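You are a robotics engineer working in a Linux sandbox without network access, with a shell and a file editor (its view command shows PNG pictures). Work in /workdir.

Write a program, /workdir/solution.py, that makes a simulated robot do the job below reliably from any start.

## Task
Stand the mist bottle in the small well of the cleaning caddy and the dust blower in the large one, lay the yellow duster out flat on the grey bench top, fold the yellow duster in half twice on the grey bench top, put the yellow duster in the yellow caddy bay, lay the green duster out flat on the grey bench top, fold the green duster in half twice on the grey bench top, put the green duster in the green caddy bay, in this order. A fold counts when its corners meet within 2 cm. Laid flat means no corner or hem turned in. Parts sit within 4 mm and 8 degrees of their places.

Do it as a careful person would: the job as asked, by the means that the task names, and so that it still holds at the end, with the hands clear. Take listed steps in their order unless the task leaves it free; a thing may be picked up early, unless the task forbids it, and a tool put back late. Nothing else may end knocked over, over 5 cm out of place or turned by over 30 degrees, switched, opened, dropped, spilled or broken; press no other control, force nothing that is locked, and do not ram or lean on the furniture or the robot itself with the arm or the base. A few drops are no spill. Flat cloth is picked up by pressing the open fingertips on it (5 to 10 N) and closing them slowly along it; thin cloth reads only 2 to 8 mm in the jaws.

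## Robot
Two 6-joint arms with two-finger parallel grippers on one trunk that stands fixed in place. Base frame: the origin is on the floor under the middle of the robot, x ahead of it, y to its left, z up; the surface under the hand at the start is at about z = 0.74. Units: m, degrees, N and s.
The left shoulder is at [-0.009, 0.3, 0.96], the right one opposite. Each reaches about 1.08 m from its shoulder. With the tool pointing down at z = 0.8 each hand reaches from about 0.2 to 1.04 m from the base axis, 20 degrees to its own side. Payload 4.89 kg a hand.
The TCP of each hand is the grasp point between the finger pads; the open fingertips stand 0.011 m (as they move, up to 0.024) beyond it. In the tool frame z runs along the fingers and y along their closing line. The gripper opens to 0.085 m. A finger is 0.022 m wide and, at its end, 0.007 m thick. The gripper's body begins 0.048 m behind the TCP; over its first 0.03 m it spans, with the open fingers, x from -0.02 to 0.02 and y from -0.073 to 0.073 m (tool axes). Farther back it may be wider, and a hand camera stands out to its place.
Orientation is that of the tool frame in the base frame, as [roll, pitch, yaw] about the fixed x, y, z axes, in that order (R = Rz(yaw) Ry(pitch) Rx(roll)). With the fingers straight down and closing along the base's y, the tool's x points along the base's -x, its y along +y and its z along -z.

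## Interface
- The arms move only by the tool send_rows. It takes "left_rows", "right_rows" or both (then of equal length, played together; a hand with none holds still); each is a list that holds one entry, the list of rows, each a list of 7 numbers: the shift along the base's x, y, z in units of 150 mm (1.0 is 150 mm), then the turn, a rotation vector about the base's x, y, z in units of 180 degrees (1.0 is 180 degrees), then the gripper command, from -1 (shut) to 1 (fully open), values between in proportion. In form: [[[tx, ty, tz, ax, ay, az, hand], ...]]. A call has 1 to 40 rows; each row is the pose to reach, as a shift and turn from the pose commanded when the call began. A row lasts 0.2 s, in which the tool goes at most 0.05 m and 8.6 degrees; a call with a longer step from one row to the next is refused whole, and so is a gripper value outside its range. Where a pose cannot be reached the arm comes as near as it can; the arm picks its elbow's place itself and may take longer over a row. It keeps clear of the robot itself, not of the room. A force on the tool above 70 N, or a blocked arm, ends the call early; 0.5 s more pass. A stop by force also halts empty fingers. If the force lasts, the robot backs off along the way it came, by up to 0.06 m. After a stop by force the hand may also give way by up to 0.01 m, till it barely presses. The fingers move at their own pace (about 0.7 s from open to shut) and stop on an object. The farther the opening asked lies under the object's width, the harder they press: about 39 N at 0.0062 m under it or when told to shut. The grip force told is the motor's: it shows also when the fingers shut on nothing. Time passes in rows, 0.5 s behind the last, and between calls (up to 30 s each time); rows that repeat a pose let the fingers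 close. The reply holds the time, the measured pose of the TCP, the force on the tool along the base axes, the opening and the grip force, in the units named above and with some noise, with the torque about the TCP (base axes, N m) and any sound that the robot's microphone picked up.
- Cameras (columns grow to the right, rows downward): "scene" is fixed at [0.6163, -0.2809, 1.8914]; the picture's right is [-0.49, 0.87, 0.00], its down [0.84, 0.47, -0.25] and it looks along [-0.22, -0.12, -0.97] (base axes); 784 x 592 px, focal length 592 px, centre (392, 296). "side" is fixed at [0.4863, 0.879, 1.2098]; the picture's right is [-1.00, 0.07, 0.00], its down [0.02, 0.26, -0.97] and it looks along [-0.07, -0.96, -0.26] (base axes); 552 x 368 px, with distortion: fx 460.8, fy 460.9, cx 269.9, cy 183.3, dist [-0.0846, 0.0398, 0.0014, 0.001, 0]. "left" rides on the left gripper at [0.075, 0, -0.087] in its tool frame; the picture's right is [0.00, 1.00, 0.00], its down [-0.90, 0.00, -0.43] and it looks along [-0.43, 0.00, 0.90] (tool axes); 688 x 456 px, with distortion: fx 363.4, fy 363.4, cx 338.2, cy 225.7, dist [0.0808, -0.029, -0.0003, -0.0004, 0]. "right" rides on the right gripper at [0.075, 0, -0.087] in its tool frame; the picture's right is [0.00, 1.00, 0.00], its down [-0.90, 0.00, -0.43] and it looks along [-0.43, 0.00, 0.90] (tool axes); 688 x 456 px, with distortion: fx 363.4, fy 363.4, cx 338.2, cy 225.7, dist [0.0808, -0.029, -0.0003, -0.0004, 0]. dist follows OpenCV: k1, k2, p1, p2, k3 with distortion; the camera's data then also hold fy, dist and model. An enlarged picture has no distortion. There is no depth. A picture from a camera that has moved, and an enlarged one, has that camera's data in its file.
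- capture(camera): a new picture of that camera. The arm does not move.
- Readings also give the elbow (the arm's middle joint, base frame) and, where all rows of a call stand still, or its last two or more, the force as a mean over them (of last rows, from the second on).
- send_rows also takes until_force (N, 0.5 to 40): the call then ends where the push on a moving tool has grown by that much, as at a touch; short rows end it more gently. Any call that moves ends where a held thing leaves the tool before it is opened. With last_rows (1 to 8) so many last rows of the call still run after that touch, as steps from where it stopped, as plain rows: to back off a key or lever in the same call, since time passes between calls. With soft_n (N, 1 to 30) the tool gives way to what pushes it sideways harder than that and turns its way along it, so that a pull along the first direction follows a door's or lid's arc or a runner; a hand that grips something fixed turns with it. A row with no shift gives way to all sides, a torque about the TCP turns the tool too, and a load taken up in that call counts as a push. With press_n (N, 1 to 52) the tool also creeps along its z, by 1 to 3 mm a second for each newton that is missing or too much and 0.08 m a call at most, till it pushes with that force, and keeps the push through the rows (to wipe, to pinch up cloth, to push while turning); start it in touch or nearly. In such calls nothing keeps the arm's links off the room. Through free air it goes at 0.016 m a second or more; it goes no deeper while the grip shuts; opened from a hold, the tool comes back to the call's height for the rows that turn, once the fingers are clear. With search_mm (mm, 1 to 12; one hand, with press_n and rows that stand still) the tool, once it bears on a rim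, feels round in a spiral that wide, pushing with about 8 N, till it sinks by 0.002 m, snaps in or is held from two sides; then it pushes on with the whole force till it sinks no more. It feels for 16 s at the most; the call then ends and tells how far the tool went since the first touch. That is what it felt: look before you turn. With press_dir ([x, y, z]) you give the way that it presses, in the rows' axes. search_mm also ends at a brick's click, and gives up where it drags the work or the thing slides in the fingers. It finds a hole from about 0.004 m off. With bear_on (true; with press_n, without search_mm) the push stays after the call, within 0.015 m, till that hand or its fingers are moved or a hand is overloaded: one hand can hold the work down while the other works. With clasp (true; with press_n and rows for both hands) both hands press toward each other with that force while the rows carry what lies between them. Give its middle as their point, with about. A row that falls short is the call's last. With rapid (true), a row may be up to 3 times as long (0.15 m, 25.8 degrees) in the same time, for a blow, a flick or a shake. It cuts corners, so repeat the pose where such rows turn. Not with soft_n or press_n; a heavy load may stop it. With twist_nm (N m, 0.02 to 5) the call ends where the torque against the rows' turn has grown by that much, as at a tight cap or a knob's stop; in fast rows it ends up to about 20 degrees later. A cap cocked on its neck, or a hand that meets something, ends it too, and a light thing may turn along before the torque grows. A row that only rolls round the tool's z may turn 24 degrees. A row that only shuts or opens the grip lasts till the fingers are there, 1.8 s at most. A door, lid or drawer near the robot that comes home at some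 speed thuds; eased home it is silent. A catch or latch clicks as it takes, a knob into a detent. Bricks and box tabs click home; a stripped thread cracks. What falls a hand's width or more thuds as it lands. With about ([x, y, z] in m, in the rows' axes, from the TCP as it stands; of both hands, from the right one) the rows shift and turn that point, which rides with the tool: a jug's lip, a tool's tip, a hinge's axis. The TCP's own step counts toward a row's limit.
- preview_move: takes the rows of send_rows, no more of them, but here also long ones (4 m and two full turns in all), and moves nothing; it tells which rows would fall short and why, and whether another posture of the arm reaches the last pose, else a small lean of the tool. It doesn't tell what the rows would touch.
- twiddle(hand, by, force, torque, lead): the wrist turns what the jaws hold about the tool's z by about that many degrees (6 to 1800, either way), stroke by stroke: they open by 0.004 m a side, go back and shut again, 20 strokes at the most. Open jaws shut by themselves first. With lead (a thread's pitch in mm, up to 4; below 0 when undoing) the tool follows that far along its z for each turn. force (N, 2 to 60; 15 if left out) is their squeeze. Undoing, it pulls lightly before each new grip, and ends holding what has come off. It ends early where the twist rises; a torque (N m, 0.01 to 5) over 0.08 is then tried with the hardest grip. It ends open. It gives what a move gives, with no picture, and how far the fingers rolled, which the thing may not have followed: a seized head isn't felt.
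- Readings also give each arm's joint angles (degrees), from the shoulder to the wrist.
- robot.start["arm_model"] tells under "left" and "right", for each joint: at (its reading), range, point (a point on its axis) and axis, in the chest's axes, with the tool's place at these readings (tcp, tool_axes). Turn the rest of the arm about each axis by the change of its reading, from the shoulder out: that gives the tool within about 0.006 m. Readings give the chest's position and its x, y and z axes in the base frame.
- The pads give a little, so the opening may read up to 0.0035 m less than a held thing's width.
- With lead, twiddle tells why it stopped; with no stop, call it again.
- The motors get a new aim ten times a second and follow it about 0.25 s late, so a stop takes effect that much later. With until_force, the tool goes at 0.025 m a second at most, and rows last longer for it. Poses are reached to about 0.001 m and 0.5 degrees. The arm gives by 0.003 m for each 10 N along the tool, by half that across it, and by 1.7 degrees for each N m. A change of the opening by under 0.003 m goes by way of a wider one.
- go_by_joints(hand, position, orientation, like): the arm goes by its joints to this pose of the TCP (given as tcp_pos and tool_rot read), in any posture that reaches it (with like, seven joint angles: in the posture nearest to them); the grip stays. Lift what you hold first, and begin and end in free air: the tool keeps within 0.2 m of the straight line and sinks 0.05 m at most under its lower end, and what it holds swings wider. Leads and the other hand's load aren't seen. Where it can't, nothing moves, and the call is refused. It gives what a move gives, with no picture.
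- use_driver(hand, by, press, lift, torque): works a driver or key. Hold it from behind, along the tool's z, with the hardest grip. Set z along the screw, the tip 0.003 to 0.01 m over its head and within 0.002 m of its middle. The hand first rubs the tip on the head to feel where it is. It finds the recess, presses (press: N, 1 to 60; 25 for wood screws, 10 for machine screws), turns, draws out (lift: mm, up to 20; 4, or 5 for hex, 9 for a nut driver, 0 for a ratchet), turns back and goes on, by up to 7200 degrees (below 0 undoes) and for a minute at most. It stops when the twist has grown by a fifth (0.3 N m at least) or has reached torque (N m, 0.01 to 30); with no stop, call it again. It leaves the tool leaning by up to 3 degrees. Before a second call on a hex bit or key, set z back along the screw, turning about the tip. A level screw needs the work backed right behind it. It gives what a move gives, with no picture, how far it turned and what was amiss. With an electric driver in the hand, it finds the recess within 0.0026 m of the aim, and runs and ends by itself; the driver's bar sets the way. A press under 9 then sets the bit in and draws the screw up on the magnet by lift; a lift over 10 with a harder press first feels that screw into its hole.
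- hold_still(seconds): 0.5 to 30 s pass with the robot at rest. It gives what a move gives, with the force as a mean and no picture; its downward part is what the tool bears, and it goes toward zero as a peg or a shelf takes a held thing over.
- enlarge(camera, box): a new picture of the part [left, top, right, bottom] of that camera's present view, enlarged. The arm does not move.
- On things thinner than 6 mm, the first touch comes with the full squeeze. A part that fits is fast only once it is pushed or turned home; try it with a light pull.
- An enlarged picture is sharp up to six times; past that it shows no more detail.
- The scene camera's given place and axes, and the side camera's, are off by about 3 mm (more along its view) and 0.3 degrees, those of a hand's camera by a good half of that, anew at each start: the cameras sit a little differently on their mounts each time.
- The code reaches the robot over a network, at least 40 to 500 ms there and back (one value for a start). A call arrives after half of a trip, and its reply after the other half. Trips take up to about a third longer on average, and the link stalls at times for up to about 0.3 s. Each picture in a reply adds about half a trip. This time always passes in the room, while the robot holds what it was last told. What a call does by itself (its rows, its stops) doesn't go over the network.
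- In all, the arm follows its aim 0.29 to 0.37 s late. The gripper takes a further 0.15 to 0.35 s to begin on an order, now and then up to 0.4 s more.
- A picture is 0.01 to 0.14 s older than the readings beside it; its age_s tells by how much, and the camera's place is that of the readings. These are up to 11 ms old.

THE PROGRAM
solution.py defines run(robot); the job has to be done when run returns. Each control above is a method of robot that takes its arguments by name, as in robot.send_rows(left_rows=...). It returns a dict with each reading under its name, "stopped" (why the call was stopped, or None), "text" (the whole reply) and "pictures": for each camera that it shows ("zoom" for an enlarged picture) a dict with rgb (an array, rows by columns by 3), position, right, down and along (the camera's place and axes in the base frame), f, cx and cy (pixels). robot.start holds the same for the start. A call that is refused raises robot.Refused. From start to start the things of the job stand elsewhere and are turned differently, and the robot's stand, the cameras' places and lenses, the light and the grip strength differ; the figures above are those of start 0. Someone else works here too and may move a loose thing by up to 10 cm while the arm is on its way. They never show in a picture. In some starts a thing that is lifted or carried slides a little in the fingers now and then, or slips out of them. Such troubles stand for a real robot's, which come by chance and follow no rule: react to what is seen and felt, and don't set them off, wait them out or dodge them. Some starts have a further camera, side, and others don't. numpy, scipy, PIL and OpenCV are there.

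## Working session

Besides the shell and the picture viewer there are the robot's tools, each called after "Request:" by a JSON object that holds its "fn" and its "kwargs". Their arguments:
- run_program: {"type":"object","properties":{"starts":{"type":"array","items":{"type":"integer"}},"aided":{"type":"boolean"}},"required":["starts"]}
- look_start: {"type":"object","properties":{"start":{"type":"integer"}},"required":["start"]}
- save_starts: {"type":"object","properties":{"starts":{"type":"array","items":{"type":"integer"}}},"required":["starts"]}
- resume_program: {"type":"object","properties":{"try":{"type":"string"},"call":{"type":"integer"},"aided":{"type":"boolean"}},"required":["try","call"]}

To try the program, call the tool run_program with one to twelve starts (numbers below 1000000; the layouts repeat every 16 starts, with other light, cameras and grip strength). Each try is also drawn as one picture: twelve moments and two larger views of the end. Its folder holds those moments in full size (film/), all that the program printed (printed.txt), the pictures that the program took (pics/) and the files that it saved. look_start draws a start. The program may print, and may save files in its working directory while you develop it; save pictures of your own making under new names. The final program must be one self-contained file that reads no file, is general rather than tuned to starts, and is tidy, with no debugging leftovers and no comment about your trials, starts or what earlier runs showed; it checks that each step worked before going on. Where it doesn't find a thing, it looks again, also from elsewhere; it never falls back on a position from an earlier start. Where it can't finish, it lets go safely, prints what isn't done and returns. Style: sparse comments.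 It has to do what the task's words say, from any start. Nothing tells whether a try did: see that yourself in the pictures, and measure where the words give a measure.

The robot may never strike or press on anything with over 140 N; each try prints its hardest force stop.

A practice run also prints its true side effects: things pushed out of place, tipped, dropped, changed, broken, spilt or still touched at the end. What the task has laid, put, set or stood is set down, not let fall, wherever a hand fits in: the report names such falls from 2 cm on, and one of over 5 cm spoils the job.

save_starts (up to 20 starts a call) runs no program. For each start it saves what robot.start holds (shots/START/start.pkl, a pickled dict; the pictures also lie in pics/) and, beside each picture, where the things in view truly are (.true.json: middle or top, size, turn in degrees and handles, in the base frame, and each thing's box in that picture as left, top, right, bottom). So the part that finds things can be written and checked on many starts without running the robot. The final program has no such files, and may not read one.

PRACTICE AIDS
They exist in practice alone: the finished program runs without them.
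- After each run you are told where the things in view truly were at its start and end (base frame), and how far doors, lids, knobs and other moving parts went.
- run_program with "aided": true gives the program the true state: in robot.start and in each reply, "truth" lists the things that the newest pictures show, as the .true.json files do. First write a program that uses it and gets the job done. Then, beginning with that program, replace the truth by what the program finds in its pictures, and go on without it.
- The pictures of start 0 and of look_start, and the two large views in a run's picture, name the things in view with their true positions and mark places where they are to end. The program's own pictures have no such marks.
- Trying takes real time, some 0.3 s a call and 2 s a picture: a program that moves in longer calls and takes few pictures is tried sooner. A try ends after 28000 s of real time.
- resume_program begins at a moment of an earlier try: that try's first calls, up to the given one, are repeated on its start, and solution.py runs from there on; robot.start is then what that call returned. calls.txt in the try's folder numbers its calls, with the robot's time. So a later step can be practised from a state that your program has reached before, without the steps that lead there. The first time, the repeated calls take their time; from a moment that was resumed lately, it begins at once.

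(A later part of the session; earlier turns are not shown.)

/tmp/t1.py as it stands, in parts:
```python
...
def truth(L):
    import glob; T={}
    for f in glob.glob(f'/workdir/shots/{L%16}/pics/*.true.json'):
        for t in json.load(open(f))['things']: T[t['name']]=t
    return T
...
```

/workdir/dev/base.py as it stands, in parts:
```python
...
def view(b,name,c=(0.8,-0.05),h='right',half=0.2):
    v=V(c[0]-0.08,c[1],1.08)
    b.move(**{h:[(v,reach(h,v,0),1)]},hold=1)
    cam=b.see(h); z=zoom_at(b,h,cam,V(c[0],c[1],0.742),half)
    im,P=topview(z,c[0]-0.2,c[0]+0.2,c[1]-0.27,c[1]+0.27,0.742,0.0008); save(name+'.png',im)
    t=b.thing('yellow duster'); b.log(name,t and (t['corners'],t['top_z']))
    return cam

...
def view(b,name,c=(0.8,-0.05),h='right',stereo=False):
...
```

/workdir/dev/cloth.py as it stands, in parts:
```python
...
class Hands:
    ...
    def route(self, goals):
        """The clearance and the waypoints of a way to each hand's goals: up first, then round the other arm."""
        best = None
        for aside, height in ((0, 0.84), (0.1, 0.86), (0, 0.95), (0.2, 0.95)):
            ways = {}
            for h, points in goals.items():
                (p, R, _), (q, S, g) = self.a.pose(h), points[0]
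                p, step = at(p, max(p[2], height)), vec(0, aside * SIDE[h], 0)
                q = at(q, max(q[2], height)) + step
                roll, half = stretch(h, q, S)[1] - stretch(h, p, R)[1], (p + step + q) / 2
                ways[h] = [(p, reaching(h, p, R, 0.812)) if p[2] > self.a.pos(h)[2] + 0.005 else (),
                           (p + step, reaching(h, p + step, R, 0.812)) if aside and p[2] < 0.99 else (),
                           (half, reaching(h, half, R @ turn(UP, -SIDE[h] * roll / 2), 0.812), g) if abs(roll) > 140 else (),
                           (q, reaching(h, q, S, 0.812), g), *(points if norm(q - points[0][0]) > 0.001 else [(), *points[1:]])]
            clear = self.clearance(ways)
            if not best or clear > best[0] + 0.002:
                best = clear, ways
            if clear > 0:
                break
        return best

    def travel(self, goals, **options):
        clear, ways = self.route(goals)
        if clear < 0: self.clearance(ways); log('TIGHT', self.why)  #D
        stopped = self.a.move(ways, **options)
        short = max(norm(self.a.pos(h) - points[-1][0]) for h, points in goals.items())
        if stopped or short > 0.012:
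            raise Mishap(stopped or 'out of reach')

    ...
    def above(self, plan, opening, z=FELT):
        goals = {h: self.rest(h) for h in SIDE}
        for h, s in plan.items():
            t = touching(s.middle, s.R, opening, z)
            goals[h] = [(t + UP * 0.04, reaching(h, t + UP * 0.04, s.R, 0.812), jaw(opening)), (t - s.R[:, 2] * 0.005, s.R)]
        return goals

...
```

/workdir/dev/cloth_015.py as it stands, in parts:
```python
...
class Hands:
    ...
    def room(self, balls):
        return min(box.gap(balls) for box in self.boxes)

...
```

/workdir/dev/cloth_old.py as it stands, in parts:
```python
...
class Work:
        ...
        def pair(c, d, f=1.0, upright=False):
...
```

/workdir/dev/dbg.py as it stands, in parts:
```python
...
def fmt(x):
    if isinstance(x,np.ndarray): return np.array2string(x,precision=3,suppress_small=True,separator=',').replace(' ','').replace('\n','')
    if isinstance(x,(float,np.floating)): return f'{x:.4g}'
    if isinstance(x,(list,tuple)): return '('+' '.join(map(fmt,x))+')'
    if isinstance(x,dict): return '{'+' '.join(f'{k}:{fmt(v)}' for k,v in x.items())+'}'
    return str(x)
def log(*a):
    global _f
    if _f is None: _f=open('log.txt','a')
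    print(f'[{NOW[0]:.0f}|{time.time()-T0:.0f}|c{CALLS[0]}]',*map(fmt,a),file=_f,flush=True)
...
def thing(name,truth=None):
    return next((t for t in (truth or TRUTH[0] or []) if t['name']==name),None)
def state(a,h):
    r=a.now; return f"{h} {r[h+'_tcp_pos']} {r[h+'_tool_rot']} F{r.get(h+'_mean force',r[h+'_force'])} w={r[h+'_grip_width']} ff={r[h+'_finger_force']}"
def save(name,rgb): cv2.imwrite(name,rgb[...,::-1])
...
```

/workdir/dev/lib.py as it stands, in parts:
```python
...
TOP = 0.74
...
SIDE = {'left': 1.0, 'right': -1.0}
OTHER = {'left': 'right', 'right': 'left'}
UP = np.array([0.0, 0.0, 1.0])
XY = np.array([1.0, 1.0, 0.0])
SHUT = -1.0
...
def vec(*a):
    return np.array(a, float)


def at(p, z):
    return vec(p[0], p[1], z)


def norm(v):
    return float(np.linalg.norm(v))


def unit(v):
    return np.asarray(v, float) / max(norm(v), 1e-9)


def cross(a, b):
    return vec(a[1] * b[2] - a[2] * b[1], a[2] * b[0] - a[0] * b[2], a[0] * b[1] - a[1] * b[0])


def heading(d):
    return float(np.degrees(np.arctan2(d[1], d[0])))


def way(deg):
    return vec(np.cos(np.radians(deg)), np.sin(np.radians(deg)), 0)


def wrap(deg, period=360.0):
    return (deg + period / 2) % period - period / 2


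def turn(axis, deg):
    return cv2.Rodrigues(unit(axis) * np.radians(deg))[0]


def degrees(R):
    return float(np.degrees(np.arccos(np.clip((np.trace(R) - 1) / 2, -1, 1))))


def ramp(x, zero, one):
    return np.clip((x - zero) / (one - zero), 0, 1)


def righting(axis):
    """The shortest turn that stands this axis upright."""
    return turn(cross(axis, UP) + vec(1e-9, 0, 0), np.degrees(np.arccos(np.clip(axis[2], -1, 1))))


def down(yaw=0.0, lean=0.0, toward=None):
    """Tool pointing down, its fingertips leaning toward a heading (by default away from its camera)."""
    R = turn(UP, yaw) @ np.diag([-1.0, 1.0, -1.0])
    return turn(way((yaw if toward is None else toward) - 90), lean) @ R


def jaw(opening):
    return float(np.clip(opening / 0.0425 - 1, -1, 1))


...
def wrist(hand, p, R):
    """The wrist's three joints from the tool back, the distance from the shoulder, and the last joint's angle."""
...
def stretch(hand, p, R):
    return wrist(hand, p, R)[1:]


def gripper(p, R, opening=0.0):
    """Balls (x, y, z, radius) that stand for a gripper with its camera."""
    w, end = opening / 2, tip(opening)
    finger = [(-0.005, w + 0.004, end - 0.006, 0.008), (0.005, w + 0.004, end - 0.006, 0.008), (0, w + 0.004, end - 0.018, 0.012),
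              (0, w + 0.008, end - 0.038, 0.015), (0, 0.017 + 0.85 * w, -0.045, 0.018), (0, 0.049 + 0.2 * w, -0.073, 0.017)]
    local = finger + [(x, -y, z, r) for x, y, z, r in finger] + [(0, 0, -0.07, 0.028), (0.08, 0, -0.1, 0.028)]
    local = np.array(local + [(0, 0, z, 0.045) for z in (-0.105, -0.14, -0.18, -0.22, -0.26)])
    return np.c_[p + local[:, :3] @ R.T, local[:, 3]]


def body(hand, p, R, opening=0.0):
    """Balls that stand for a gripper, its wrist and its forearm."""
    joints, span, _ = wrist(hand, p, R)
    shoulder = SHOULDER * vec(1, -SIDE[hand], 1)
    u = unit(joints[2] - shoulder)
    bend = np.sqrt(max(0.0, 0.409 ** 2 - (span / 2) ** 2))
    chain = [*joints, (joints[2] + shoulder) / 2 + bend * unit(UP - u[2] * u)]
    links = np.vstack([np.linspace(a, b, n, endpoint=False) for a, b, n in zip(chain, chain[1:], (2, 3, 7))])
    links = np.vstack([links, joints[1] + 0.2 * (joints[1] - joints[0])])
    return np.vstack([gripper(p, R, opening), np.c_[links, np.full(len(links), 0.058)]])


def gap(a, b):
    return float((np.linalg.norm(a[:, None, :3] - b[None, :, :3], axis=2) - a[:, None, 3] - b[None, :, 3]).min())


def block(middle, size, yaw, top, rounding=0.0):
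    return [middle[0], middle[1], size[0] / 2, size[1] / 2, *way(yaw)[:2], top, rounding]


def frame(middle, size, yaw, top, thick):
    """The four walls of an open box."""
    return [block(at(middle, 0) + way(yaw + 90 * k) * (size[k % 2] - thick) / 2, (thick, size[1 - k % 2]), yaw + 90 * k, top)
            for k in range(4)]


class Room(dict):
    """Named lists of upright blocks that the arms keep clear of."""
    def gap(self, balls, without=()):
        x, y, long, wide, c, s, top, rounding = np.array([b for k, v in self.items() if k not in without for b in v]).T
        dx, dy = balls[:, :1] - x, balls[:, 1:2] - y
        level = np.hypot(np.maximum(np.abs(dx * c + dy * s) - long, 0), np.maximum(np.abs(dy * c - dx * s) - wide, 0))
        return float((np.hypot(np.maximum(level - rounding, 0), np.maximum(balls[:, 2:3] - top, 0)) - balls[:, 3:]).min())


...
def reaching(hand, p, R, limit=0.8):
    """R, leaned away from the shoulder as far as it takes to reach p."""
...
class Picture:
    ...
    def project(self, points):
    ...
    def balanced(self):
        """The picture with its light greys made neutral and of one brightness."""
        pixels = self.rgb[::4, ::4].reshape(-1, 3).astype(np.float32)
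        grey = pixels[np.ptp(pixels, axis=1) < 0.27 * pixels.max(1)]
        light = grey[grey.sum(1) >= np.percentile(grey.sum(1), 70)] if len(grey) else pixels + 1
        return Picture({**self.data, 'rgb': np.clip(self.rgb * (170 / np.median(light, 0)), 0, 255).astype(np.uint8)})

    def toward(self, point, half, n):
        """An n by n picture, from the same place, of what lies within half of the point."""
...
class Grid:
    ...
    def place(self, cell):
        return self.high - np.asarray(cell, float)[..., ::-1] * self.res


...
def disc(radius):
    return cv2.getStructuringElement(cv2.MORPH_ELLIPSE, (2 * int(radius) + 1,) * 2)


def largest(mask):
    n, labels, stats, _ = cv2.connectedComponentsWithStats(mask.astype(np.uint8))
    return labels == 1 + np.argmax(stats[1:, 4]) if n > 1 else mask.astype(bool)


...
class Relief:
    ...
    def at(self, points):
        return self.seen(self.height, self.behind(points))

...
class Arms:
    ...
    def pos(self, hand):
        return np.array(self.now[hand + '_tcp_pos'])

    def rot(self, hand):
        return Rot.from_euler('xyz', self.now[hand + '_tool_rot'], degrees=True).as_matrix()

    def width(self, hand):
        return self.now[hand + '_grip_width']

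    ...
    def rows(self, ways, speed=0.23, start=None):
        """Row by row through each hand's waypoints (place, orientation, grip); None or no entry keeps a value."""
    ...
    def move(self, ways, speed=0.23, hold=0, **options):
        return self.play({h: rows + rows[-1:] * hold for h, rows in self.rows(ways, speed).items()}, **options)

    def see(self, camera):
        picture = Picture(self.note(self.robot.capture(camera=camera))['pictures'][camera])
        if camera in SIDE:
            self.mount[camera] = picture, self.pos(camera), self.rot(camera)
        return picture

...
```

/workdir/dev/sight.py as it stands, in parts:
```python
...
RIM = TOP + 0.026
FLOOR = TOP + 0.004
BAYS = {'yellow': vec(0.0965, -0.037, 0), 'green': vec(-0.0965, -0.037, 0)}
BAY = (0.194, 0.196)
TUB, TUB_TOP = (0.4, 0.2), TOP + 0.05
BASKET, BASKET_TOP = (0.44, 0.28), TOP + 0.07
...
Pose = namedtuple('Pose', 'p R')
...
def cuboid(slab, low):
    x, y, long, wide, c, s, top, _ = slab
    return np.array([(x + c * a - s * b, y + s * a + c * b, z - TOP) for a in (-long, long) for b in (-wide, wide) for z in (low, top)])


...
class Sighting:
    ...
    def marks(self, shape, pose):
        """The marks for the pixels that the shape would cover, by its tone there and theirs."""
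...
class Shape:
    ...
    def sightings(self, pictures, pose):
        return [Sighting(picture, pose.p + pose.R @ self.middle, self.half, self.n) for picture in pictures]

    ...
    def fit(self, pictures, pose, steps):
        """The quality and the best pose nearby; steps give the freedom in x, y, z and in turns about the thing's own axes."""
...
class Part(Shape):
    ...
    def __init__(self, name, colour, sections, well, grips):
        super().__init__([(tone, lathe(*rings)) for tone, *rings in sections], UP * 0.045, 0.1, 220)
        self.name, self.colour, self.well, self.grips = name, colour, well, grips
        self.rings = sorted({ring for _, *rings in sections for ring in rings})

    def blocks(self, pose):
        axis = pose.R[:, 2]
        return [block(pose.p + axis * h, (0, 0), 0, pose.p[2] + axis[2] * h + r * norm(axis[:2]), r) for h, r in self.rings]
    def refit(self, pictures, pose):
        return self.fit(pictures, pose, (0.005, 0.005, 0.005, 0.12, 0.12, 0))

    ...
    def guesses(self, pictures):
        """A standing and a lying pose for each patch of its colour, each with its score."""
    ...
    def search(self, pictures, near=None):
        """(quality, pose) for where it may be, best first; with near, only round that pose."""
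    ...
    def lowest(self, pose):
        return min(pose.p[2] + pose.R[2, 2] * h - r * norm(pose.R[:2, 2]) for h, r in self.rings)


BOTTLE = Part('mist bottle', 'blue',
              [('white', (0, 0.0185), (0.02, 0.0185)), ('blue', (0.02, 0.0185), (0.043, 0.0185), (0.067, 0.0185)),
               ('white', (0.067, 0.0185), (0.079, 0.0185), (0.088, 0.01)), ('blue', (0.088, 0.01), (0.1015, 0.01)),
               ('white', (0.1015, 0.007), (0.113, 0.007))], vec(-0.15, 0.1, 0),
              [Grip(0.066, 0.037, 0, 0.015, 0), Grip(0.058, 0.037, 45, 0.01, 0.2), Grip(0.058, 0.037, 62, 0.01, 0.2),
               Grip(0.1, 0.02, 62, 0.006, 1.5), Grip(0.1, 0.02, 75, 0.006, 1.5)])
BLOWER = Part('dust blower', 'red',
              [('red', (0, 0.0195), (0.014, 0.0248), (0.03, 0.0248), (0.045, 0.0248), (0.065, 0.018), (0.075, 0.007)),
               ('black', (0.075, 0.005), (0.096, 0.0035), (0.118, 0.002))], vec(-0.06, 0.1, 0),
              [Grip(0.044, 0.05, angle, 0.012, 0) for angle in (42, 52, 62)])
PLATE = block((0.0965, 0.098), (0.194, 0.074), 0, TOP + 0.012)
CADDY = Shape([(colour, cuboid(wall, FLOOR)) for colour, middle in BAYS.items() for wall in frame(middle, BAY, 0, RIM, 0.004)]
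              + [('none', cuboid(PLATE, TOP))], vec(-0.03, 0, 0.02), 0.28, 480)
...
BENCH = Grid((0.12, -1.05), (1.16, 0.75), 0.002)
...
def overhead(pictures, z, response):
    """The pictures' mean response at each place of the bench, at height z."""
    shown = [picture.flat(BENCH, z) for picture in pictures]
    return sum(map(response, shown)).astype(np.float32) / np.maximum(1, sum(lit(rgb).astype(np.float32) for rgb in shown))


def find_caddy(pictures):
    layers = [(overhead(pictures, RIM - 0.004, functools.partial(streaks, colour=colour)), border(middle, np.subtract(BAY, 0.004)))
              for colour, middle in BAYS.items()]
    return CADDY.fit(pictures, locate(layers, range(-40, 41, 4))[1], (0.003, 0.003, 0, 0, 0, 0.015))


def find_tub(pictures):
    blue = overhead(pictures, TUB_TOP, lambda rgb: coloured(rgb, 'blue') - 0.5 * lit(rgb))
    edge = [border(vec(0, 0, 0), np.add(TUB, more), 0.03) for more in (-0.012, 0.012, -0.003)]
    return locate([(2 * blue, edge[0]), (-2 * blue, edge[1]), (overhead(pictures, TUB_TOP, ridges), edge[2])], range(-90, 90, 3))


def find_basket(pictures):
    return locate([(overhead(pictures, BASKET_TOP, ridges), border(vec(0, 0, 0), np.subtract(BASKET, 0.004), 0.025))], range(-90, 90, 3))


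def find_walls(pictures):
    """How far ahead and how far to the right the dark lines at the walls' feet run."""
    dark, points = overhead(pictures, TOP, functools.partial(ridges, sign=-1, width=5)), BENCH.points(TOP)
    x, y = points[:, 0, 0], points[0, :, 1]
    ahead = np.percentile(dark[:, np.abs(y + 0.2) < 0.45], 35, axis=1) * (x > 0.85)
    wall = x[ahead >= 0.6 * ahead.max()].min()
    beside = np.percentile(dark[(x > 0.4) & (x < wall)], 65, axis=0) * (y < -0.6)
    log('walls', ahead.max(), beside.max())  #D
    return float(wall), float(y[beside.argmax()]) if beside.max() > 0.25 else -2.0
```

```bash
cd /workdir; python3 - <<'E'
import re
s=open('dev/lib.py').read()
s=s.replace('''def gripper(p, R, opening=0.0):''','''def placed(balls, p, R):
    return np.c_[p + balls[:, :3] @ R.T, balls[:, 3]]


def gripper(p, R, opening=0.0):''')
s=s.replace('''    local = finger + [(x, -y, z, r) for x, y, z, r in finger] + [(0, 0, -0.07, 0.028), (0.08, 0, -0.1, 0.028)]
    local = np.array(local + [(0, 0, z, 0.045) for z in (-0.105, -0.14, -0.18, -0.22, -0.26)])
    return np.c_[p + local[:, :3] @ R.T, local[:, 3]]
''','''    rest = [(0, 0, -0.07, 0.028), (0.08, 0, -0.1, 0.028), (-0.043, 0, -0.093, 0.026)]
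    rest += [(0, 0, z, 0.045) for z in (-0.105, -0.14, -0.18, -0.22, -0.26)]
    return placed(np.array(finger + [(x, -y, z, r) for x, y, z, r in finger] + rest), p, R)
''')
s=s.replace('''    """Balls that stand for a gripper, its wrist and its forearm."""''','''    """Balls that stand for a gripper and its arm up to the elbow."""''')
s=s.replace('''    links = np.vstack([links, joints[1] + 0.2 * (joints[1] - joints[0])])''','''    links = np.vstack([links, joints[1] + 0.2 * (joints[1] - joints[0]), chain[3], chain[3] + joints[1] - joints[2]])''')
open('dev/lib.py','w').write(s)
E
cat > dev/hands.py <<'E'
from sight import *  #D
PARTS = (BOTTLE, BLOWER)
EYE, GAZE = vec(0.075, 0, -0.087), unit(vec(-0.43, 0, 0.9))


class Mishap(Exception):
    pass


def easy(hand, p, R):
    """Whether the arm takes this pose with room to spare, well ahead of the trunk."""
    joints, span, roll = wrist(hand, p, R)
    return 0.25 < span < 0.8 and -150 < roll < 160 and joints[:, 0].min() > 0.17


class Hands:
    """Moves that keep clear of the room and of the other arm."""

    def __init__(self, arms):
        self.a, self.mid = arms, 0.0
        self.room = Room(behind=[block((-0.72, 0), (1, 4), 0, 3)])

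    def rest(self, hand):
        return [(vec(0.56, self.mid + 0.44 * SIDE[hand], 1.0), down(), 1.0)]

    def clearance(self, ways, start=None, load=None):
        """The least room that is left on these ways; load gives the balls that a hand carries."""
        start = start or {h: self.a.pose(h) for h in SIDE}
        poses = self.a.rows({h: ways.get(h, []) for h in SIDE}, 0.25, start)
        least = 1.0
        for row in zip(*(poses[h] for h in SIDE)):
            balls = [np.vstack([body(h, p, R, (g + 1) * 0.0425), placed((load or {}).get(h, np.zeros((0, 4))), p, R)])
                     for h, (p, R, g) in zip(SIDE, row)]
            gaps = gap(*balls) - 0.008, self.room.gap(np.vstack(balls)), *(0.82 - stretch(h, p, R)[0] for h, (p, R, _) in zip(SIDE, row))
            if min(gaps) < least: self.why = gaps, row[0][0], row[1][0], min(self.room, key=lambda k: Room({k: self.room[k]}).gap(np.vstack(balls)) if min(gaps) < 0 and self.room[k] else 1)  #D
            least = min(least, *gaps)
        return least

    def route(self, goals):
        """The clearance and the waypoints of a way to each hand's goals: up first, then round the other arm."""
        best = None
        for aside, height in ((0, 0.84), (0.1, 0.86), (0, 0.95), (0.2, 0.95)):
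            ways = {}
            for h, points in goals.items():
                (p, R, _), (q, S, g) = self.a.pose(h), points[0]
                p, step = at(p, max(p[2], height)), vec(0, aside * SIDE[h], 0)
                q = at(q, max(q[2], height)) + step
                roll, half = stretch(h, q, S)[1] - stretch(h, p, R)[1], (p + step + q) / 2
                ways[h] = [(p, reaching(h, p, R, 0.812)) if p[2] > self.a.pos(h)[2] + 0.005 else (),
                           (p + step, reaching(h, p + step, R, 0.812)) if aside and p[2] < 0.99 else (),
                           (half, reaching(h, half, R @ turn(UP, -SIDE[h] * roll / 2), 0.812), g) if abs(roll) > 140 else (),
                           (q, reaching(h, q, S, 0.812), g), *(points if norm(q - points[0][0]) > 0.001 else [(), *points[1:]])]
            clear = self.clearance(ways)
            if not best or clear > best[0] + 0.002:
                best = clear, ways
            if clear > 0:
                break
        return best

    def travel(self, goals, **options):
        clear, ways = self.route(goals)
        if clear < 0: self.clearance(ways); log('TIGHT', self.why)  #D
        stopped = self.a.move(ways, **options)
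        short = max(norm(self.a.pos(h) - points[-1][0]) for h, points in goals.items())
        if stopped or short > 0.012:
            raise Mishap(stopped or 'out of reach')


class Lookout(Hands):
    """Finds the things on the bench and keeps the model of the room up to date."""

    def __init__(self, arms):
        super().__init__(arms)
        self.caddy = self.near = self.wall = None
        self.guesses, self.heaps, self.stocktakes = {}, {}, 0
        self.chance = np.random.default_rng(0)

    def overview(self):
        """Four pictures of the bench from high up, each time from somewhat elsewhere."""
        shift, pictures = 0.06 * (self.stocktakes % 3), []
        self.stocktakes += 1
        for ys in ((0.33, -0.3), (0.03, -0.58)):
            self.travel({h: [(vec(0.345 + shift, y, 1.2), down(0, -100 * shift), 1.0)] for h, y in zip(SIDE, ys)}, hold=2)
            pictures += [self.a.see(h).balanced() for h in SIDE]
        return pictures

    def take_stock(self):
        pictures = self.overview()
        self.place_caddy(*find_caddy(pictures))
        self.wall, right = find_walls(pictures)
        self.room['walls'] = [block((self.wall + 0.5, 0), (1, 4), 0, 3), block((0, right - 0.5), (4, 1), 0, 3)]
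        self.place_tub(pictures)
        response, basket = find_basket(pictures)
        if response > 0.35:
            yaw = heading(basket.R[:, 0])
            self.room['basket'] = [block(basket.p, np.add(BASKET, 0.02), yaw, BASKET_TOP + 0.005),
                                   block(basket.p, np.subtract(BASKET, 0.06), yaw, BASKET_TOP + 0.035)]
            self.room['beyond'] = [block((self.wall + 0.16, basket.p[1] + 0.64), (1, 1), 0, 3)]
            self.mid = min(0.0, basket.p[1] - 0.329)
        for part in PARTS:
            self.place_part(part, [pose for _, pose in part.search(pictures)[:2]])
        self.heaps = {colour: find_heap(pictures, colour, basket.p if response > 0.35 else None) for colour in BAYS}
        log('stock', 'wall', self.wall, right, 'basket', response, basket.p, 'mid', self.mid, self.heaps, {p.name: [(g.p, g.R[:, 2]) for g in v] for p, v in self.guesses.items()})  #D

    def place_caddy(self, quality, pose):
        log('caddy', quality, pose.p, heading(pose.R[:, 0]))  #D
        if quality < 0.4:
            raise Mishap('the caddy is out of sight')
        self.caddy, yaw = pose, heading(pose.R[:, 0])
        self.near = max((pose.p + pose.R @ vec(BAY[0], y, 0))[0] for y in (-0.135, 0.135)) + 0.001
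        self.room['caddy'] = [wall for colour in BAYS for wall in frame(self.bay(colour), BAY, yaw, RIM, 0.004)]
        self.room['caddy'] += [block(pose.p + pose.R @ at(PLATE, 0), 2 * np.array(PLATE[2:4]), yaw, PLATE[6])]
        self.room['caddy'] += [block(self.well(part), (0, 0), 0, RIM, part.radius + 0.005) for part in PARTS]

    def place_tub(self, pictures):
        response, tub = find_tub(pictures)
        log('tub', response, tub.p, heading(tub.R[:, 0]))  #D
        if response > 0.3:
            self.room['tub'] = frame(tub.p, np.add(TUB, 0.004), heading(tub.R[:, 0]), TUB_TOP, 0.019)

    def place_part(self, part, poses):
        self.guesses[part] = poses
        self.room[part.name] = part.blocks(poses[0]) if poses else []

    def bay(self, colour):
        return at(self.caddy.p + self.caddy.R @ BAYS[colour], FLOOR)

    def well(self, part):
        return at(self.caddy.p + self.caddy.R @ part.well, FLOOR)

    def check_caddy(self, pictures):
        """Find the caddy anew, and shift each picture's camera so that they all agree on its place."""
        found = CADDY.fit(pictures, self.caddy, (0.003, 0.003, 0, 0, 0, 0.015))
        self.place_caddy(*(found if found[0] > 0.5 else max(found, find_caddy(pictures), key=lambda x: x[0])))
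        for picture in pictures:
            _, seen = CADDY.fit([picture], self.caddy, (0.002, 0.002, 0.002, 0, 0, 0.008))
            R = self.caddy.R @ seen.R.T
            log('  register', _, (seen.p - self.caddy.p) * 1000, heading(R[:, 0]))  #D
            picture.pos, picture.axes = self.caddy.p + R @ (picture.pos - seen.p), picture.axes @ R.T

    def views(self, hand, target, other):
        """(cost, two poses) from which a hand sees a point from two sides, past the balls of the other arm."""
        found = []
        for yaw, pitch in itertools.product(range(-180, 180, 15), (32, 48)):
            R = down(yaw, pitch - 25.5)
            eye = target - R @ GAZE * 0.3
            p = eye - R @ EYE
            if easy(hand, p, R):
                balls = body(hand, p, R, 0.085)
                line = np.c_[np.linspace(eye, target - R @ GAZE * 0.06, 13), np.full(13, 0.01)]
                if self.room.gap(balls) > 0.02 and gap(balls, other) > 0.03:
                    hidden = gap(line, other) < 0 or self.room.gap(line) < 0
                    found.append((hidden + (48 - pitch) / 60 + 0.2 * self.chance.random(), yaw, stretch(hand, p, R)[1], (p, R, 1.0)))
        pairs = [(a[0] + b[0] + abs(abs(wrap(a[1] - b[1])) - 80) / 50 + degrees(a[3][1] @ self.a.rot(hand).T) / 300, a[3], b[3])
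                 for a, b in itertools.permutations(found, 2) if abs(a[2] - b[2]) < 140 and abs(wrap(a[1] - b[1])) > 40]
        return sorted(pairs, key=lambda pair: pair[0])

    def inspect(self, target, holder=None):
        """Two close pictures of a point; a hand that holds something stays where it is."""
        options = []
        for hand in SIDE.keys() - {holder}:
            p, R, _ = self.a.pose(holder) if holder else self.rest(OTHER[hand])[0]
            options += [(*pair, hand) for pair in self.views(hand, target, body(OTHER[hand], p, R, 0.05))[:8]]
        for _, first, second, hand in sorted(options, key=lambda option: option[0]):
            goals = {h: [first] if h == hand else self.rest(h) for h in SIDE if h != holder}
            if self.route(goals)[0] > -0.002:
                self.travel(goals, hold=2)
                pictures = [self.a.see(hand).balanced()]
                self.travel({hand: [second]}, hold=2)
                log('inspect', hand, _, first[0], second[0])  #D
                return pictures + [self.a.see(hand).balanced()]
        raise Mishap('no view within reach')
E
cat > dev/seat.py <<'E'
from hands import *  #D
HOVER = RIM + 0.018 - FLOOR
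BACK = 0.07

Hold = namedtuple('Hold', 'cost hand grip opening p R')


def settled(part, pose, leeway):
    """The pose set upright if it nearly is, or else rolled so that its x points upward."""
    axis, middle = pose.R[:, 2], pose.p + pose.R @ part.middle
    if degrees(righting(axis)) < leeway:
        return Pose(middle - part.middle, np.eye(3))
    y = unit(cross(axis, UP))
    return Pose(pose.p + UP * max(0, TOP - part.lowest(pose)), np.c_[cross(y, axis), y, axis])


class Seating(Lookout):
    """Stands the bottle and the blower in their wells."""

    def find(self, part):
        """Its pose from close by: where it was last seen, or else wherever it shows from above."""
        for afresh in (False, True, True):
            if afresh:
                self.take_stock()
            for guess in self.guesses[part]:
                pictures = self.inspect(guess.p + guess.R @ part.middle)
                if norm(guess.p - self.well(part)) < 0.03:
                    self.check_caddy(pictures)
                found = part.search(pictures, guess)
                log('found', part.name, [(q, p.p, p.R[:, 2]) for q, p in found[:2]], true_pose(part)); found and shot(part, pictures, found[0][1])  #D
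                if found and found[0][0] > 0.5:
                    self.place_part(part, [settled(part, found[0][1], 6)])
                    return self.guesses[part][0]
        raise Mishap(f'the {part.name} is out of sight')

    def seated(self, part, pose):
        off = pose.p - self.well(part)
        log('off', off * 1000)  #D
        return norm(off * XY) < 0.007 and off[2] < 0.008 and pose.R[2, 2] > 0.995

    def holds(self, part, pose, hand, grip, flip, margins):
        """The ways for a hand to come at a part in this pose with one kind of grip."""
        axis, floor, found = pose.R[:, 2], part.lowest(pose), []
        for azimuth in range(0, 360, 15):
            y = cross(axis, pose.R @ way(azimuth))
            z = turn(y, grip.angle) @ -axis
            p, R = pose.p + axis * grip.height - z * grip.depth, np.c_[cross(flip * y, z), flip * y, z]
            if z[2] > -0.2 or R[2, 0] < -0.75 or not (easy(hand, p, R) and easy(hand, p - z * BACK, R)):
                continue
            for margin in margins:
                opening = min(0.085, grip.width + 2 * margin)
                balls = np.vstack([body(hand, p, R, opening), gripper(p - z * BACK / 2, R, opening), body(hand, p - z * BACK, R, opening)])
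                clear = self.room.gap(balls, [part.name])
                if clear > 0.001 and (balls[:, 2] - balls[:, 3]).min() > floor - 0.003:
                    cost = grip.cost / 2 + 2 * abs(y[2]) + max(0, -R[2, 0]) + 0.6 * ramp(clear, 0.015, 0) + 40 * (margins[0] - margin)
                    found.append(Hold(cost + abs(stretch(hand, p, R)[1]) / 400, hand, grip, opening, p, R))
                    break
        return found

    def approach(self, hold):
        back = hold.p - hold.R[:, 2] * BACK
        high = at(back, max(back[2], TOP + 0.17))
        return {hold.hand: [(high, reaching(hold.hand, high, hold.R, 0.812), jaw(hold.opening)), (back, hold.R)],
                OTHER[hold.hand]: self.rest(OTHER[hold.hand])}

    def carrying(self, part, pose, start, end):
        """The lowest clear way from a hold to over the well, or None."""
        hand, blocks = start.hand, self.room.pop(part.name)
        load = placed(placed(part.balls, pose.p - start.p, pose.R), 0, start.R.T)
        try:
            for level in (RIM + 0.03, TOP + 0.135):
                z = end.p[2] - FLOOR + level
                path = [(at(start.p, z), start.R, SHUT), (at(end.p, z), end.R), (end.p + UP * HOVER,)]
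                if self.clearance({hand: path[1:]}, {hand: path[0], OTHER[hand]: self.rest(OTHER[hand])[0]}, {hand: load}) > 0.004:
                    return path
            return None
        finally:
            self.room[part.name] = blocks

    def plan(self, part, pose):
        """A hold on the part, and the way to take it upright to over its well."""
        home, options = Pose(self.well(part), np.eye(3)), []
        for hand, grip, flip in itertools.product(SIDE, part.grips, (1, -1)):
            starts = self.holds(part, pose, hand, grip, flip, (0.016, 0.008)) if grip.angle or flip > 0 else []
            for end in self.holds(part, home, hand, grip, flip, (0.006,)) if starts else []:
                roll = stretch(hand, end.p, end.R)[1]
                options += [(start.cost + end.cost + degrees(end.R @ start.R.T) / 150 + 0.15 * self.chance.random(), start, end)
                            for start in starts if abs(stretch(hand, start.p, start.R)[1] - roll) < 150]
        unfit = set()
        for _, start, end in sorted(options, key=lambda option: option[0])[:400]:
            if {id(start), id(end)} & unfit:
                continue
            views = self.views(OTHER[end.hand], home.p + UP * (HOVER + 0.03), body(end.hand, end.p + UP * HOVER, end.R, 0.05))
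            if not views or views[0][0] > 1.8:
                unfit.add(id(end))
            elif self.route(self.approach(start))[0] <= 0:
                unfit.add(id(start))
            elif path := self.carrying(part, pose, start, end):
                log('plan', len(options), _, start.hand, start.grip, start.opening, start.R[:, 2], start.R[:, 0], '->', end.R[:, 2], end.R[:, 0], 'z', path[0][0][2], 'views', views[0][0], len(unfit))  #D
                return start, path
        raise Mishap(f'no hold on the {part.name} within reach')

    def gripping(self, hold, stopped=None):
        if stopped or abs(self.a.width(hold.hand) - hold.grip.width) > 0.008:
            raise Mishap(stopped or 'it is not in the fingers')

    def pick(self, part, pose, hold):
        a, hand = self.a, hold.hand
        self.travel(self.approach(hold), hold=2)
        quality, seen = part.fit([a.see(hand).balanced()], pose, (0.004, 0.004, 0, 0, 0, 0))
        log('own view', quality, (seen.p - pose.p) * 1000, true_pose(part)); shot(part, [s.view for s in part.last], seen)  #D
        if quality < 0.4 or norm(seen.p - pose.p) > 0.008:
            raise Mishap(f'the {part.name} has moved')
        p = hold.p + (seen.p - pose.p) / 2
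        a.move({hand: [(p,)]}, speed=0.025, until_force=5)
        log('at', state(a, hand))  #D
        if norm(a.pos(hand) - p) > 0.004:
            self.release(hand, hold.opening)
            raise Mishap('the fingers met something')
        self.gripping(hold, a.move({hand: [(None, None, SHUT)]}))
        log('shut', state(a, hand))  #D

    def lower(self, hand, depth):
        """Let a held thing down till it touches; tell how far short of this depth that was."""
        start = self.a.pos(hand)
        self.a.move({hand: [(start - UP * (depth + 0.005),)]}, speed=0.012, until_force=3)
        log('lowered', depth, start[2] - self.a.pos(hand)[2], state(self.a, hand))  #D
        return depth - start[2] + self.a.pos(hand)[2]

    def release(self, hand, opening):
        a = self.a
        a.move({hand: [(None, None, jaw(opening))]})
        a.move({hand: [(a.pos(hand) - a.rot(hand)[:, 2] * BACK,)]}, speed=0.08)

    def insert(self, part, hold):
        """Have the other hand see how the part hangs, set it true over its well and lower it in."""
        a, hand = self.a, hold.hand
        for _ in range(5):
            guess = Pose(self.well(part) + UP * HOVER, np.eye(3))
            pictures = self.inspect(guess.p + UP * 0.03, hand)
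            self.gripping(hold)
            self.check_caddy(pictures)
            quality, pose = part.refit(pictures, guess)
            if quality < 0.6:
                quality, pose = part.refit(pictures, pose)
            log('in hand', quality, (pose.p - self.well(part) - UP * HOVER) * 1000, degrees(righting(pose.R[:, 2])), true_pose(part), 'well', self.well(part)); shot(part, pictures, pose)  #D
            if quality < 0.45:
                continue
            pose = settled(part, pose, 2.5)
            R, foot = righting(pose.R[:, 2]), self.well(part) + UP * HOVER
            p = foot + R @ (a.pos(hand) - pose.p)
            self.gripping(hold, a.move({hand: [(p, R @ a.rot(hand))]}, speed=0.05, hold=2))
            if degrees(R) < 8 and norm(foot - pose.p) < 0.015:
                if self.lower(hand, HOVER) < 0.008:
                    self.release(hand, hold.grip.width + 0.012)
                    return self.place_part(part, [Pose(self.well(part), np.eye(3))])
                self.gripping(hold, a.move({hand: [(p,)]}, speed=0.05))
        raise Mishap(f'the {part.name} does not go into its well')

    def put_down(self, part, hold):
        """Open the hand, having set down on the nearest free place what it may still hold."""
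        a, hand = self.a, hold.hand
        if a.grip[hand] != SHUT:
            return
        if a.width(hand) > 0.003:
            self.room[part.name] = []
            here, R = a.pos(hand), a.rot(hand)
            low = max(0, here[2] - TOP - hold.grip.height - hold.grip.depth - 0.025)
            for p in (here + way(angle) * far for far in (0, 0.04, 0.08, 0.12, 0.16, 0.2) for angle in range(0, 360, 30)):
                balls = np.vstack([body(hand, p - UP * (low + 0.02), R, 0.07), [*at(p + R[:, 2] * hold.grip.depth, TOP), 0.04]])
                if low < 0.005 or p[0] > 0.33 and easy(hand, p, R) and self.room.gap(balls) > 0:
                    a.move({OTHER[hand]: self.route({OTHER[hand]: self.rest(OTHER[hand])})[1][OTHER[hand]]})
                    a.move({hand: [(p,)]}, speed=0.1)
                    break
            self.lower(hand, a.pos(hand)[2] - TOP - 0.02)
        self.release(hand, hold.grip.width + 0.016)
        self.place_part(part, [])

    def seat(self, part, tries=8):
        """Tell whether the part could be stood in its well."""
        for left in range(tries, -1, -1):
            hold = None
            try:
                pose = self.find(part)
                if self.seated(part, pose):
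                    return True
                if left:
                    hold, path = self.plan(part, pose)
                    self.pick(part, pose, hold)
                    self.room[part.name] = []
                    self.gripping(hold, self.a.move({hold.hand: path[:1]}, speed=0.08))
                    self.gripping(hold, self.a.move({hold.hand: path[1:]}, speed=0.12, hold=1))
                    self.insert(part, hold)
            except Mishap as e:  #D
                log('MISHAP', e, state(self.a, 'left'), state(self.a, 'right'))  #D
            #F except Mishap:
                if hold:
                    self.put_down(part, hold)
        return False
E
python3 - <<'E'
s=open('/workdir/dev/sight.py').read()
s=s.replace('''        self.rings = sorted({ring for _, *rings in sections for ring in rings})
''','''        self.rings = sorted({ring for _, *rings in sections for ring in rings})
        self.radius = max(r for _, r in self.rings)
        self.balls = np.array([(0, 0, max(h, r), r) for h, r in self.rings])
''')
s=s.replace('''def find_walls(pictures):''','''def find_heap(pictures, colour, basket):
    """The middle of the largest patch of a duster's colour outside the basket, or None."""
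    mask = overhead(pictures, TOP + 0.015, functools.partial(coloured, colour=colour)) > 0.4
    points = BENCH.points(TOP)
    if basket is not None:
        mask &= np.linalg.norm(points - basket, axis=2) > BASKET[0] / 2
    mask = largest(cv2.morphologyEx(mask.astype(np.uint8), cv2.MORPH_OPEN, disc(0.018 / BENCH.res)))
    return points[mask].mean(0).astype(float) if mask.sum() * BENCH.res ** 2 > 0.003 else None


def find_walls(pictures):''')
open('/workdir/dev/sight.py','w').write(s)
s=open('/workdir/dev/dbg.py').read()
s+='''

def true_pose(part):
    t=thing(part.name)
    return t and ('TRUE',np.array(t['centre']),t.get('tilt'))
SHOTS=[0]
def shot(shape,pictures,pose):
    out=[]
    for s in shape.sightings(pictures,pose):
        s.marks(shape,pose); im=s.view.rgb.copy(); c=s.canvas
        im[(c!=np.roll(c,1,0))|(c!=np.roll(c,1,1))]=(255,0,255); out.append(im)
    SHOTS[0]+=1; save(f'S{SHOTS[0]:02d}.png',np.hstack(out))
'''
open('/workdir/dev/dbg.py','w').write(s)
E
cat > /tmp/t6.py <<'E'
import sys,os; sys.path.insert(0,'/tmp'); os.chdir('/tmp')
from t1 import *
import hands,seat,sight
from seat import *
for m in (hands,seat): m.log=lambda *a:print('   ',*map(fmt,a))
sight.log=lambda *a:0
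class R: pass
for s in map(int,sys.argv[1:]):
    r=R(); r.start=pickle.load(open(f'/workdir/shots/{s}/start.pkl','rb')); T=truth(s)
    w=Seating(Arms(r)); S=[Picture(d).balanced() for d in pickle.load(open(f'/workdir/dev/data/O{s}.pkl','rb'))]
    w.overview=lambda:S; hands.log=lambda *a:0; w.take_stock(); print(s,'heaps',[fmt((w.heaps[c]-T[c+' duster']['centre'])[:2]) if w.heaps[c] is not None and c+' duster' in T else w.heaps[c] for c in BAYS],'mid',round(w.mid,3),'near',round(w.near-T['grey bench top']['top'][0],3))
    for h in SIDE: w.a.now[h+'_tcp_pos']=w.rest(h)[0][0]; w.a.now[h+'_tool_rot']=[180,0,180]
    for part in PARTS:
        pose=settled(part,w.guesses[part][0],8)
        if pose.R[2,2]<0.5: pose=Pose(pose.p+ (np.array(T[part.name]['centre'])-pose.p-pose.R[:,2]*part.rings[-1][0]/2),pose.R)
        t=time.time(); v=[w.views(h,pose.p+pose.R@part.middle,body(OTHER[h],*w.rest(OTHER[h])[0][:2]))[:1] for h in SIDE]; print('   views',[fmt(x[0][0]) if x else None for x in v],round(time.time()-t,2))
        t=time.time()
        try: w.plan(part,pose)
        except Mishap as e: print('   MISHAP',e)
        print('   t',round(time.time()-t,1)); w.place_part(part,[Pose(w.well(part),np.eye(3))])
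E
python3 /tmp/t6.py 0 3 12 15
```

```text
0 heaps ['[0.005,-0.013]', '[-0.007,0.003]'] mid 0.0 near 0.033
   views ['0.2499', '0.4704'] 0.2
    plan 2026 0.09022 left (0.066 0.037 0 0.015 0) 0.069 [0.,0.,-1.] [-0.707,0.707,0.] -> [0.,0.,-1.] [-0.707,0.707,0.] z 0.877 views 0.7976 0
   t 1.0
   views ['0.3628', '0.3359'] 0.12
    plan 971 0.2402 right (0.044 0.05 42 0.012 0) 0.082 [-0.646,0.173,-0.743] [-0.718,0.192,0.669] -> [-0.646,0.173,-0.743] [-0.718,0.192,0.669] z 0.8489 views 0.3612 0
   t 0.7
3 heaps ['[0.008,-0.011]', '[-0.012,0.001]'] mid -0.049 near 0.034
   views ['0.3572', '0.3544'] 0.18
   MISHAP no hold on the mist bottle within reach
   t 0.3
   views ['0.6856', '0.319'] 0.12
    plan 792 0.2313 right (0.044 0.05 52 0.012 0) 0.082 [-0.682,-0.394,-0.616] [-0.533,-0.308,0.788] -> [-0.682,-0.394,-0.616] [-0.533,-0.308,0.788] z 0.8474 views 1.26 0
   t 0.5
12 heaps ['[0.003,0.001]', '[0.004,-0.001]'] mid 0.0 near 0.033
   views ['0.3572', '0.3026'] 0.16
   MISHAP no hold on the mist bottle within reach
   t 0.4
   views ['0.4352', '0.3817'] 0.16
    plan 1010 0.1863 left (0.044 0.05 42 0.012 0) 0.082 [-0.646,0.173,-0.743] [-0.718,0.192,0.669] -> [-0.646,0.173,-0.743] [-0.718,0.192,0.669] z 0.8489 views 0.5613 0
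   t 0.5
15 heaps ['[0.013,-0.019]', '[0.002,0.001]'] mid 0.0 near 0.034
   views ['0.2499', '0.4114'] 0.28
    plan 2035 0.06114 right (0.066 0.037 0 0.015 0) 0.069 [0.,0.,-1.] [-0.966,-0.259,-0.] -> [0.,0.,-1.] [-0.966,-0.259,-0.] z 0.877 views 0.6362 0
   t 1.5
   views ['0.299', '0.3326'] 0.29
   MISHAP no hold on the dust blower within reach
   t 0.3
```

```bash
cd /workdir; cat > /tmp/t7.py <<'E'
exec(open('/tmp/t6.py').read().split('for s in map')[0])
for s,part in ((3,BOTTLE),(12,BOTTLE),(15,BLOWER)):
    r=R(); r.start=pickle.load(open(f'/workdir/shots/{s}/start.pkl','rb')); T=truth(s)
    w=Seating(Arms(r)); S=[Picture(d).balanced() for d in pickle.load(open(f'/workdir/dev/data/O{s}.pkl','rb'))]
    w.overview=lambda:S; hands.log=lambda *a:0; w.take_stock()
    pose=settled(part,w.guesses[part][0],8); pose=Pose(pose.p+ (np.array(T[part.name]['centre'])-pose.p-pose.R[:,2]*part.rings[-1][0]/2),pose.R)
    axis=pose.R[:,2]; print(s,fmt(pose.p),fmt(axis),'lowest',part.lowest(pose))
    for grip in part.grips:
      if grip.angle==0: continue
      for az in (-30,-15,0,15,30):
        y = cross(axis, pose.R @ way(az)); z = turn(y, grip.angle) @ -axis; out=[]
        for flip in (1,-1):
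            p, Rr = pose.p + axis * grip.height - z * grip.depth, np.c_[cross(flip * y, z), flip * y, z]
            if Rr[2,0]<0: continue
            b=gripper(p,Rr,grip.width+0.016)
            out+=[f"{h[0]}:{int(easy(h,p,Rr))}{int(easy(h,p-z*BACK,Rr))} {fmt(stretch(h,p,Rr))} {w.room.gap(body(h,p,Rr,grip.width+0.016),[part.name]):.3f}" for h in SIDE]+[f'low {(b[:,2]-b[:,3]).min()-part.lowest(pose):.4f}']
        if az==0 or s==3: print('  ',grip.height,grip.angle,az,*out)
E
python3 /tmp/t7.py
```

```text
3 [0.471,0.124,0.756] [-0.998,-0.043,0.034] lowest 0.7375684849313657
   0.058 45 -30 l:00 (0.3254 -150.7) -0.018 r:10 (0.4136 -125.5) -0.018 low -0.0084
   0.058 45 -15 l:00 (0.2918 -150.5) -0.018 r:10 (0.4347 -130.4) -0.018 low -0.0017
   0.058 45 0 l:10 (0.2595 -148.9) -0.018 r:10 (0.4648 -133.7) -0.018 low 0.0060
   0.058 45 15 l:00 (0.2325 -145.9) -0.028 r:10 (0.4997 -135.3) -0.028 low -0.0017
   0.058 45 30 l:00 (0.2171 -141.4) -0.034 r:10 (0.5365 -135) -0.034 low -0.0084
   0.058 62 -30 l:11 (0.363 -142.5) -0.015 r:11 (0.4014 -129.5) -0.015 low -0.0079
   0.058 62 -15 l:11 (0.3171 -146.6) -0.017 r:11 (0.4349 -132.3) -0.017 low -0.0012
   0.058 62 0 l:11 (0.2721 -149.2) -0.018 r:11 (0.4788 -133) -0.018 low 0.0065
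   0.058 62 15 l:00 (0.2316 -150.6) -0.018 r:11 (0.5277 -131.9) -0.018 low -0.0012
   0.058 62 30 l:00 (0.2019 -150.8) -0.042 r:11 (0.5784 -128.9) -0.042 low -0.0079
   0.1 62 -30 l:11 (0.343 -137.9) -0.015 r:11 (0.3824 -126.7) -0.015 low -0.0073
   0.1 62 -15 l:10 (0.2947 -142.5) -0.018 r:11 (0.4162 -129.2) -0.018 low -0.0032
   0.1 62 0 l:00 (0.2477 -145.6) -0.018 r:11 (0.4607 -129.7) -0.018 low 0.0021
   0.1 62 15 l:00 (0.2052 -147.5) -0.018 r:11 (0.5107 -128.4) -0.018 low -0.0032
   0.1 62 30 l:00 (0.1743 -148.3) -0.042 r:11 (0.5627 -125.4) -0.042 low -0.0073
   0.1 75 -30 l:11 (0.3805 -136.1) -0.015 r:11 (0.389 -132.1) -0.015 low -0.0071
   0.1 75 -15 l:11 (0.3273 -142.7) -0.017 r:11 (0.4303 -132.9) -0.017 low -0.0029
   0.1 75 0 l:11 (0.2753 -148.2) -0.018 r:11 (0.482 -131.6) -0.018 low 0.0024
   0.1 75 15 l:00 (0.227 -153) -0.018 r:11 (0.5385 -128.8) -0.018 low -0.0029
   0.1 75 30 l:00 (0.1876 -157.7) -0.037 r:11 (0.5962 -124.4) -0.037 low -0.0071
12 [0.413,0.162,0.757] [0.217,-0.964,0.153] lowest 0.7390527882803573
   0.058 45 0 l:11 (0.508 -35.07) -0.008 r:11 (0.4371 110.8) -0.008 low 0.0129
   0.058 62 0 l:11 (0.4415 -43.99) -0.008 r:11 (0.4745 114.7) -0.008 low 0.0136
   0.1 62 0 l:11 (0.4776 -41.09) -0.004 r:11 (0.4509 110.7) -0.004 low 0.0139
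   0.1 75 0 l:11 (0.4261 -46.61) -0.006 r:11 (0.4848 114.9) -0.006 low 0.0144
15 [0.637,-0.002,0.771] [0.053,0.982,-0.181] lowest 0.7381491182410873
   0.044 42 0 l:11 (0.502 89.36) -0.021 r:00 (0.8223 -28.94) -0.021 low 0.0127
   0.044 52 0 l:11 (0.5055 93.28) 0.006 r:10 (0.7889 -36.23) 0.006 low 0.0134
   0.044 62 0 l:11 (0.5137 96.63) 0.014 r:11 (0.7556 -42.48) 0.014 low 0.0141
```

```bash
cd /workdir; cat > /tmp/t8.py <<'E'
exec(open('/tmp/t6.py').read().split('for s in map')[0])
ims=[]
for s,part in ((3,BOTTLE),(12,BOTTLE),(15,BLOWER)):
    r=R(); r.start=pickle.load(open(f'/workdir/shots/{s}/start.pkl','rb')); T=truth(s)
    w=Seating(Arms(r)); S=[Picture(d).balanced() for d in pickle.load(open(f'/workdir/dev/data/O{s}.pkl','rb'))]
    w.overview=lambda:S; hands.log=lambda *a:0; w.take_stock()
    c=np.array(T[part.name]['centre']); print(T[part.name])
    P=[Picture(pickle.load(open(f'/workdir/runs/016_start{s}/{part.name[5:7]}{k}.pkl','rb'))[0]).balanced() for k in (0,1)]
    q,pose=part.search(P,w.guesses[part][0])[0]; print(q,fmt(pose.p+pose.R[:,2]*part.rings[-1][0]/2-c),fmt(pose.R[:,2]))
    row=[]
    for p in P:
        v=p.toward(c,0.13,400); im=v.rgb.copy()
        for k in ('basket','caddy'):
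            for b in w.room[k]:
                pts=cuboid(b,b[6])+UP*TOP; uv=v.project(pts[[0,2,6,4]]).astype(np.int32); cv2.polylines(im,[uv],True,(255,0,255),1)
        row.append(im)
    ims.append(np.vstack(row))
save('/tmp/m.png',np.hstack(ims))
E
python3 /tmp/t8.py
```

```text
{'name': 'mist bottle', 'centre': [0.415, 0.122, 0.758], 'size': [0.037, 0.037, 0.113], 'yaw': -88.0, 'tilt': 90, 'foot_top_z': [0.732, 0.784], 'box': [539, -12, 600, 37]}
0.6744818554987535 [-0.,-0.,-0.001] [-0.999,-0.03,0.011]
{'name': 'mist bottle', 'centre': [0.425, 0.108, 0.766], 'size': [0.037, 0.037, 0.113], 'yaw': -68.0, 'tilt': 82, 'foot_top_z': [0.739, 0.792], 'box': [489, -10, 514, -4]}
0.8755878485301001 [0.001,-0.001,-0.001] [0.227,-0.965,0.132]
{'name': 'dust blower', 'centre': [0.64, 0.056, 0.76], 'size': [0.05, 0.05, 0.118], 'yaw': -149.0, 'tilt': 97, 'foot_top_z': [0.723, 0.796], 'box': [349, 150, 478, 207]}
0.9313230242592085 [0.,0.002,0.] [0.044,0.988,-0.15]
```

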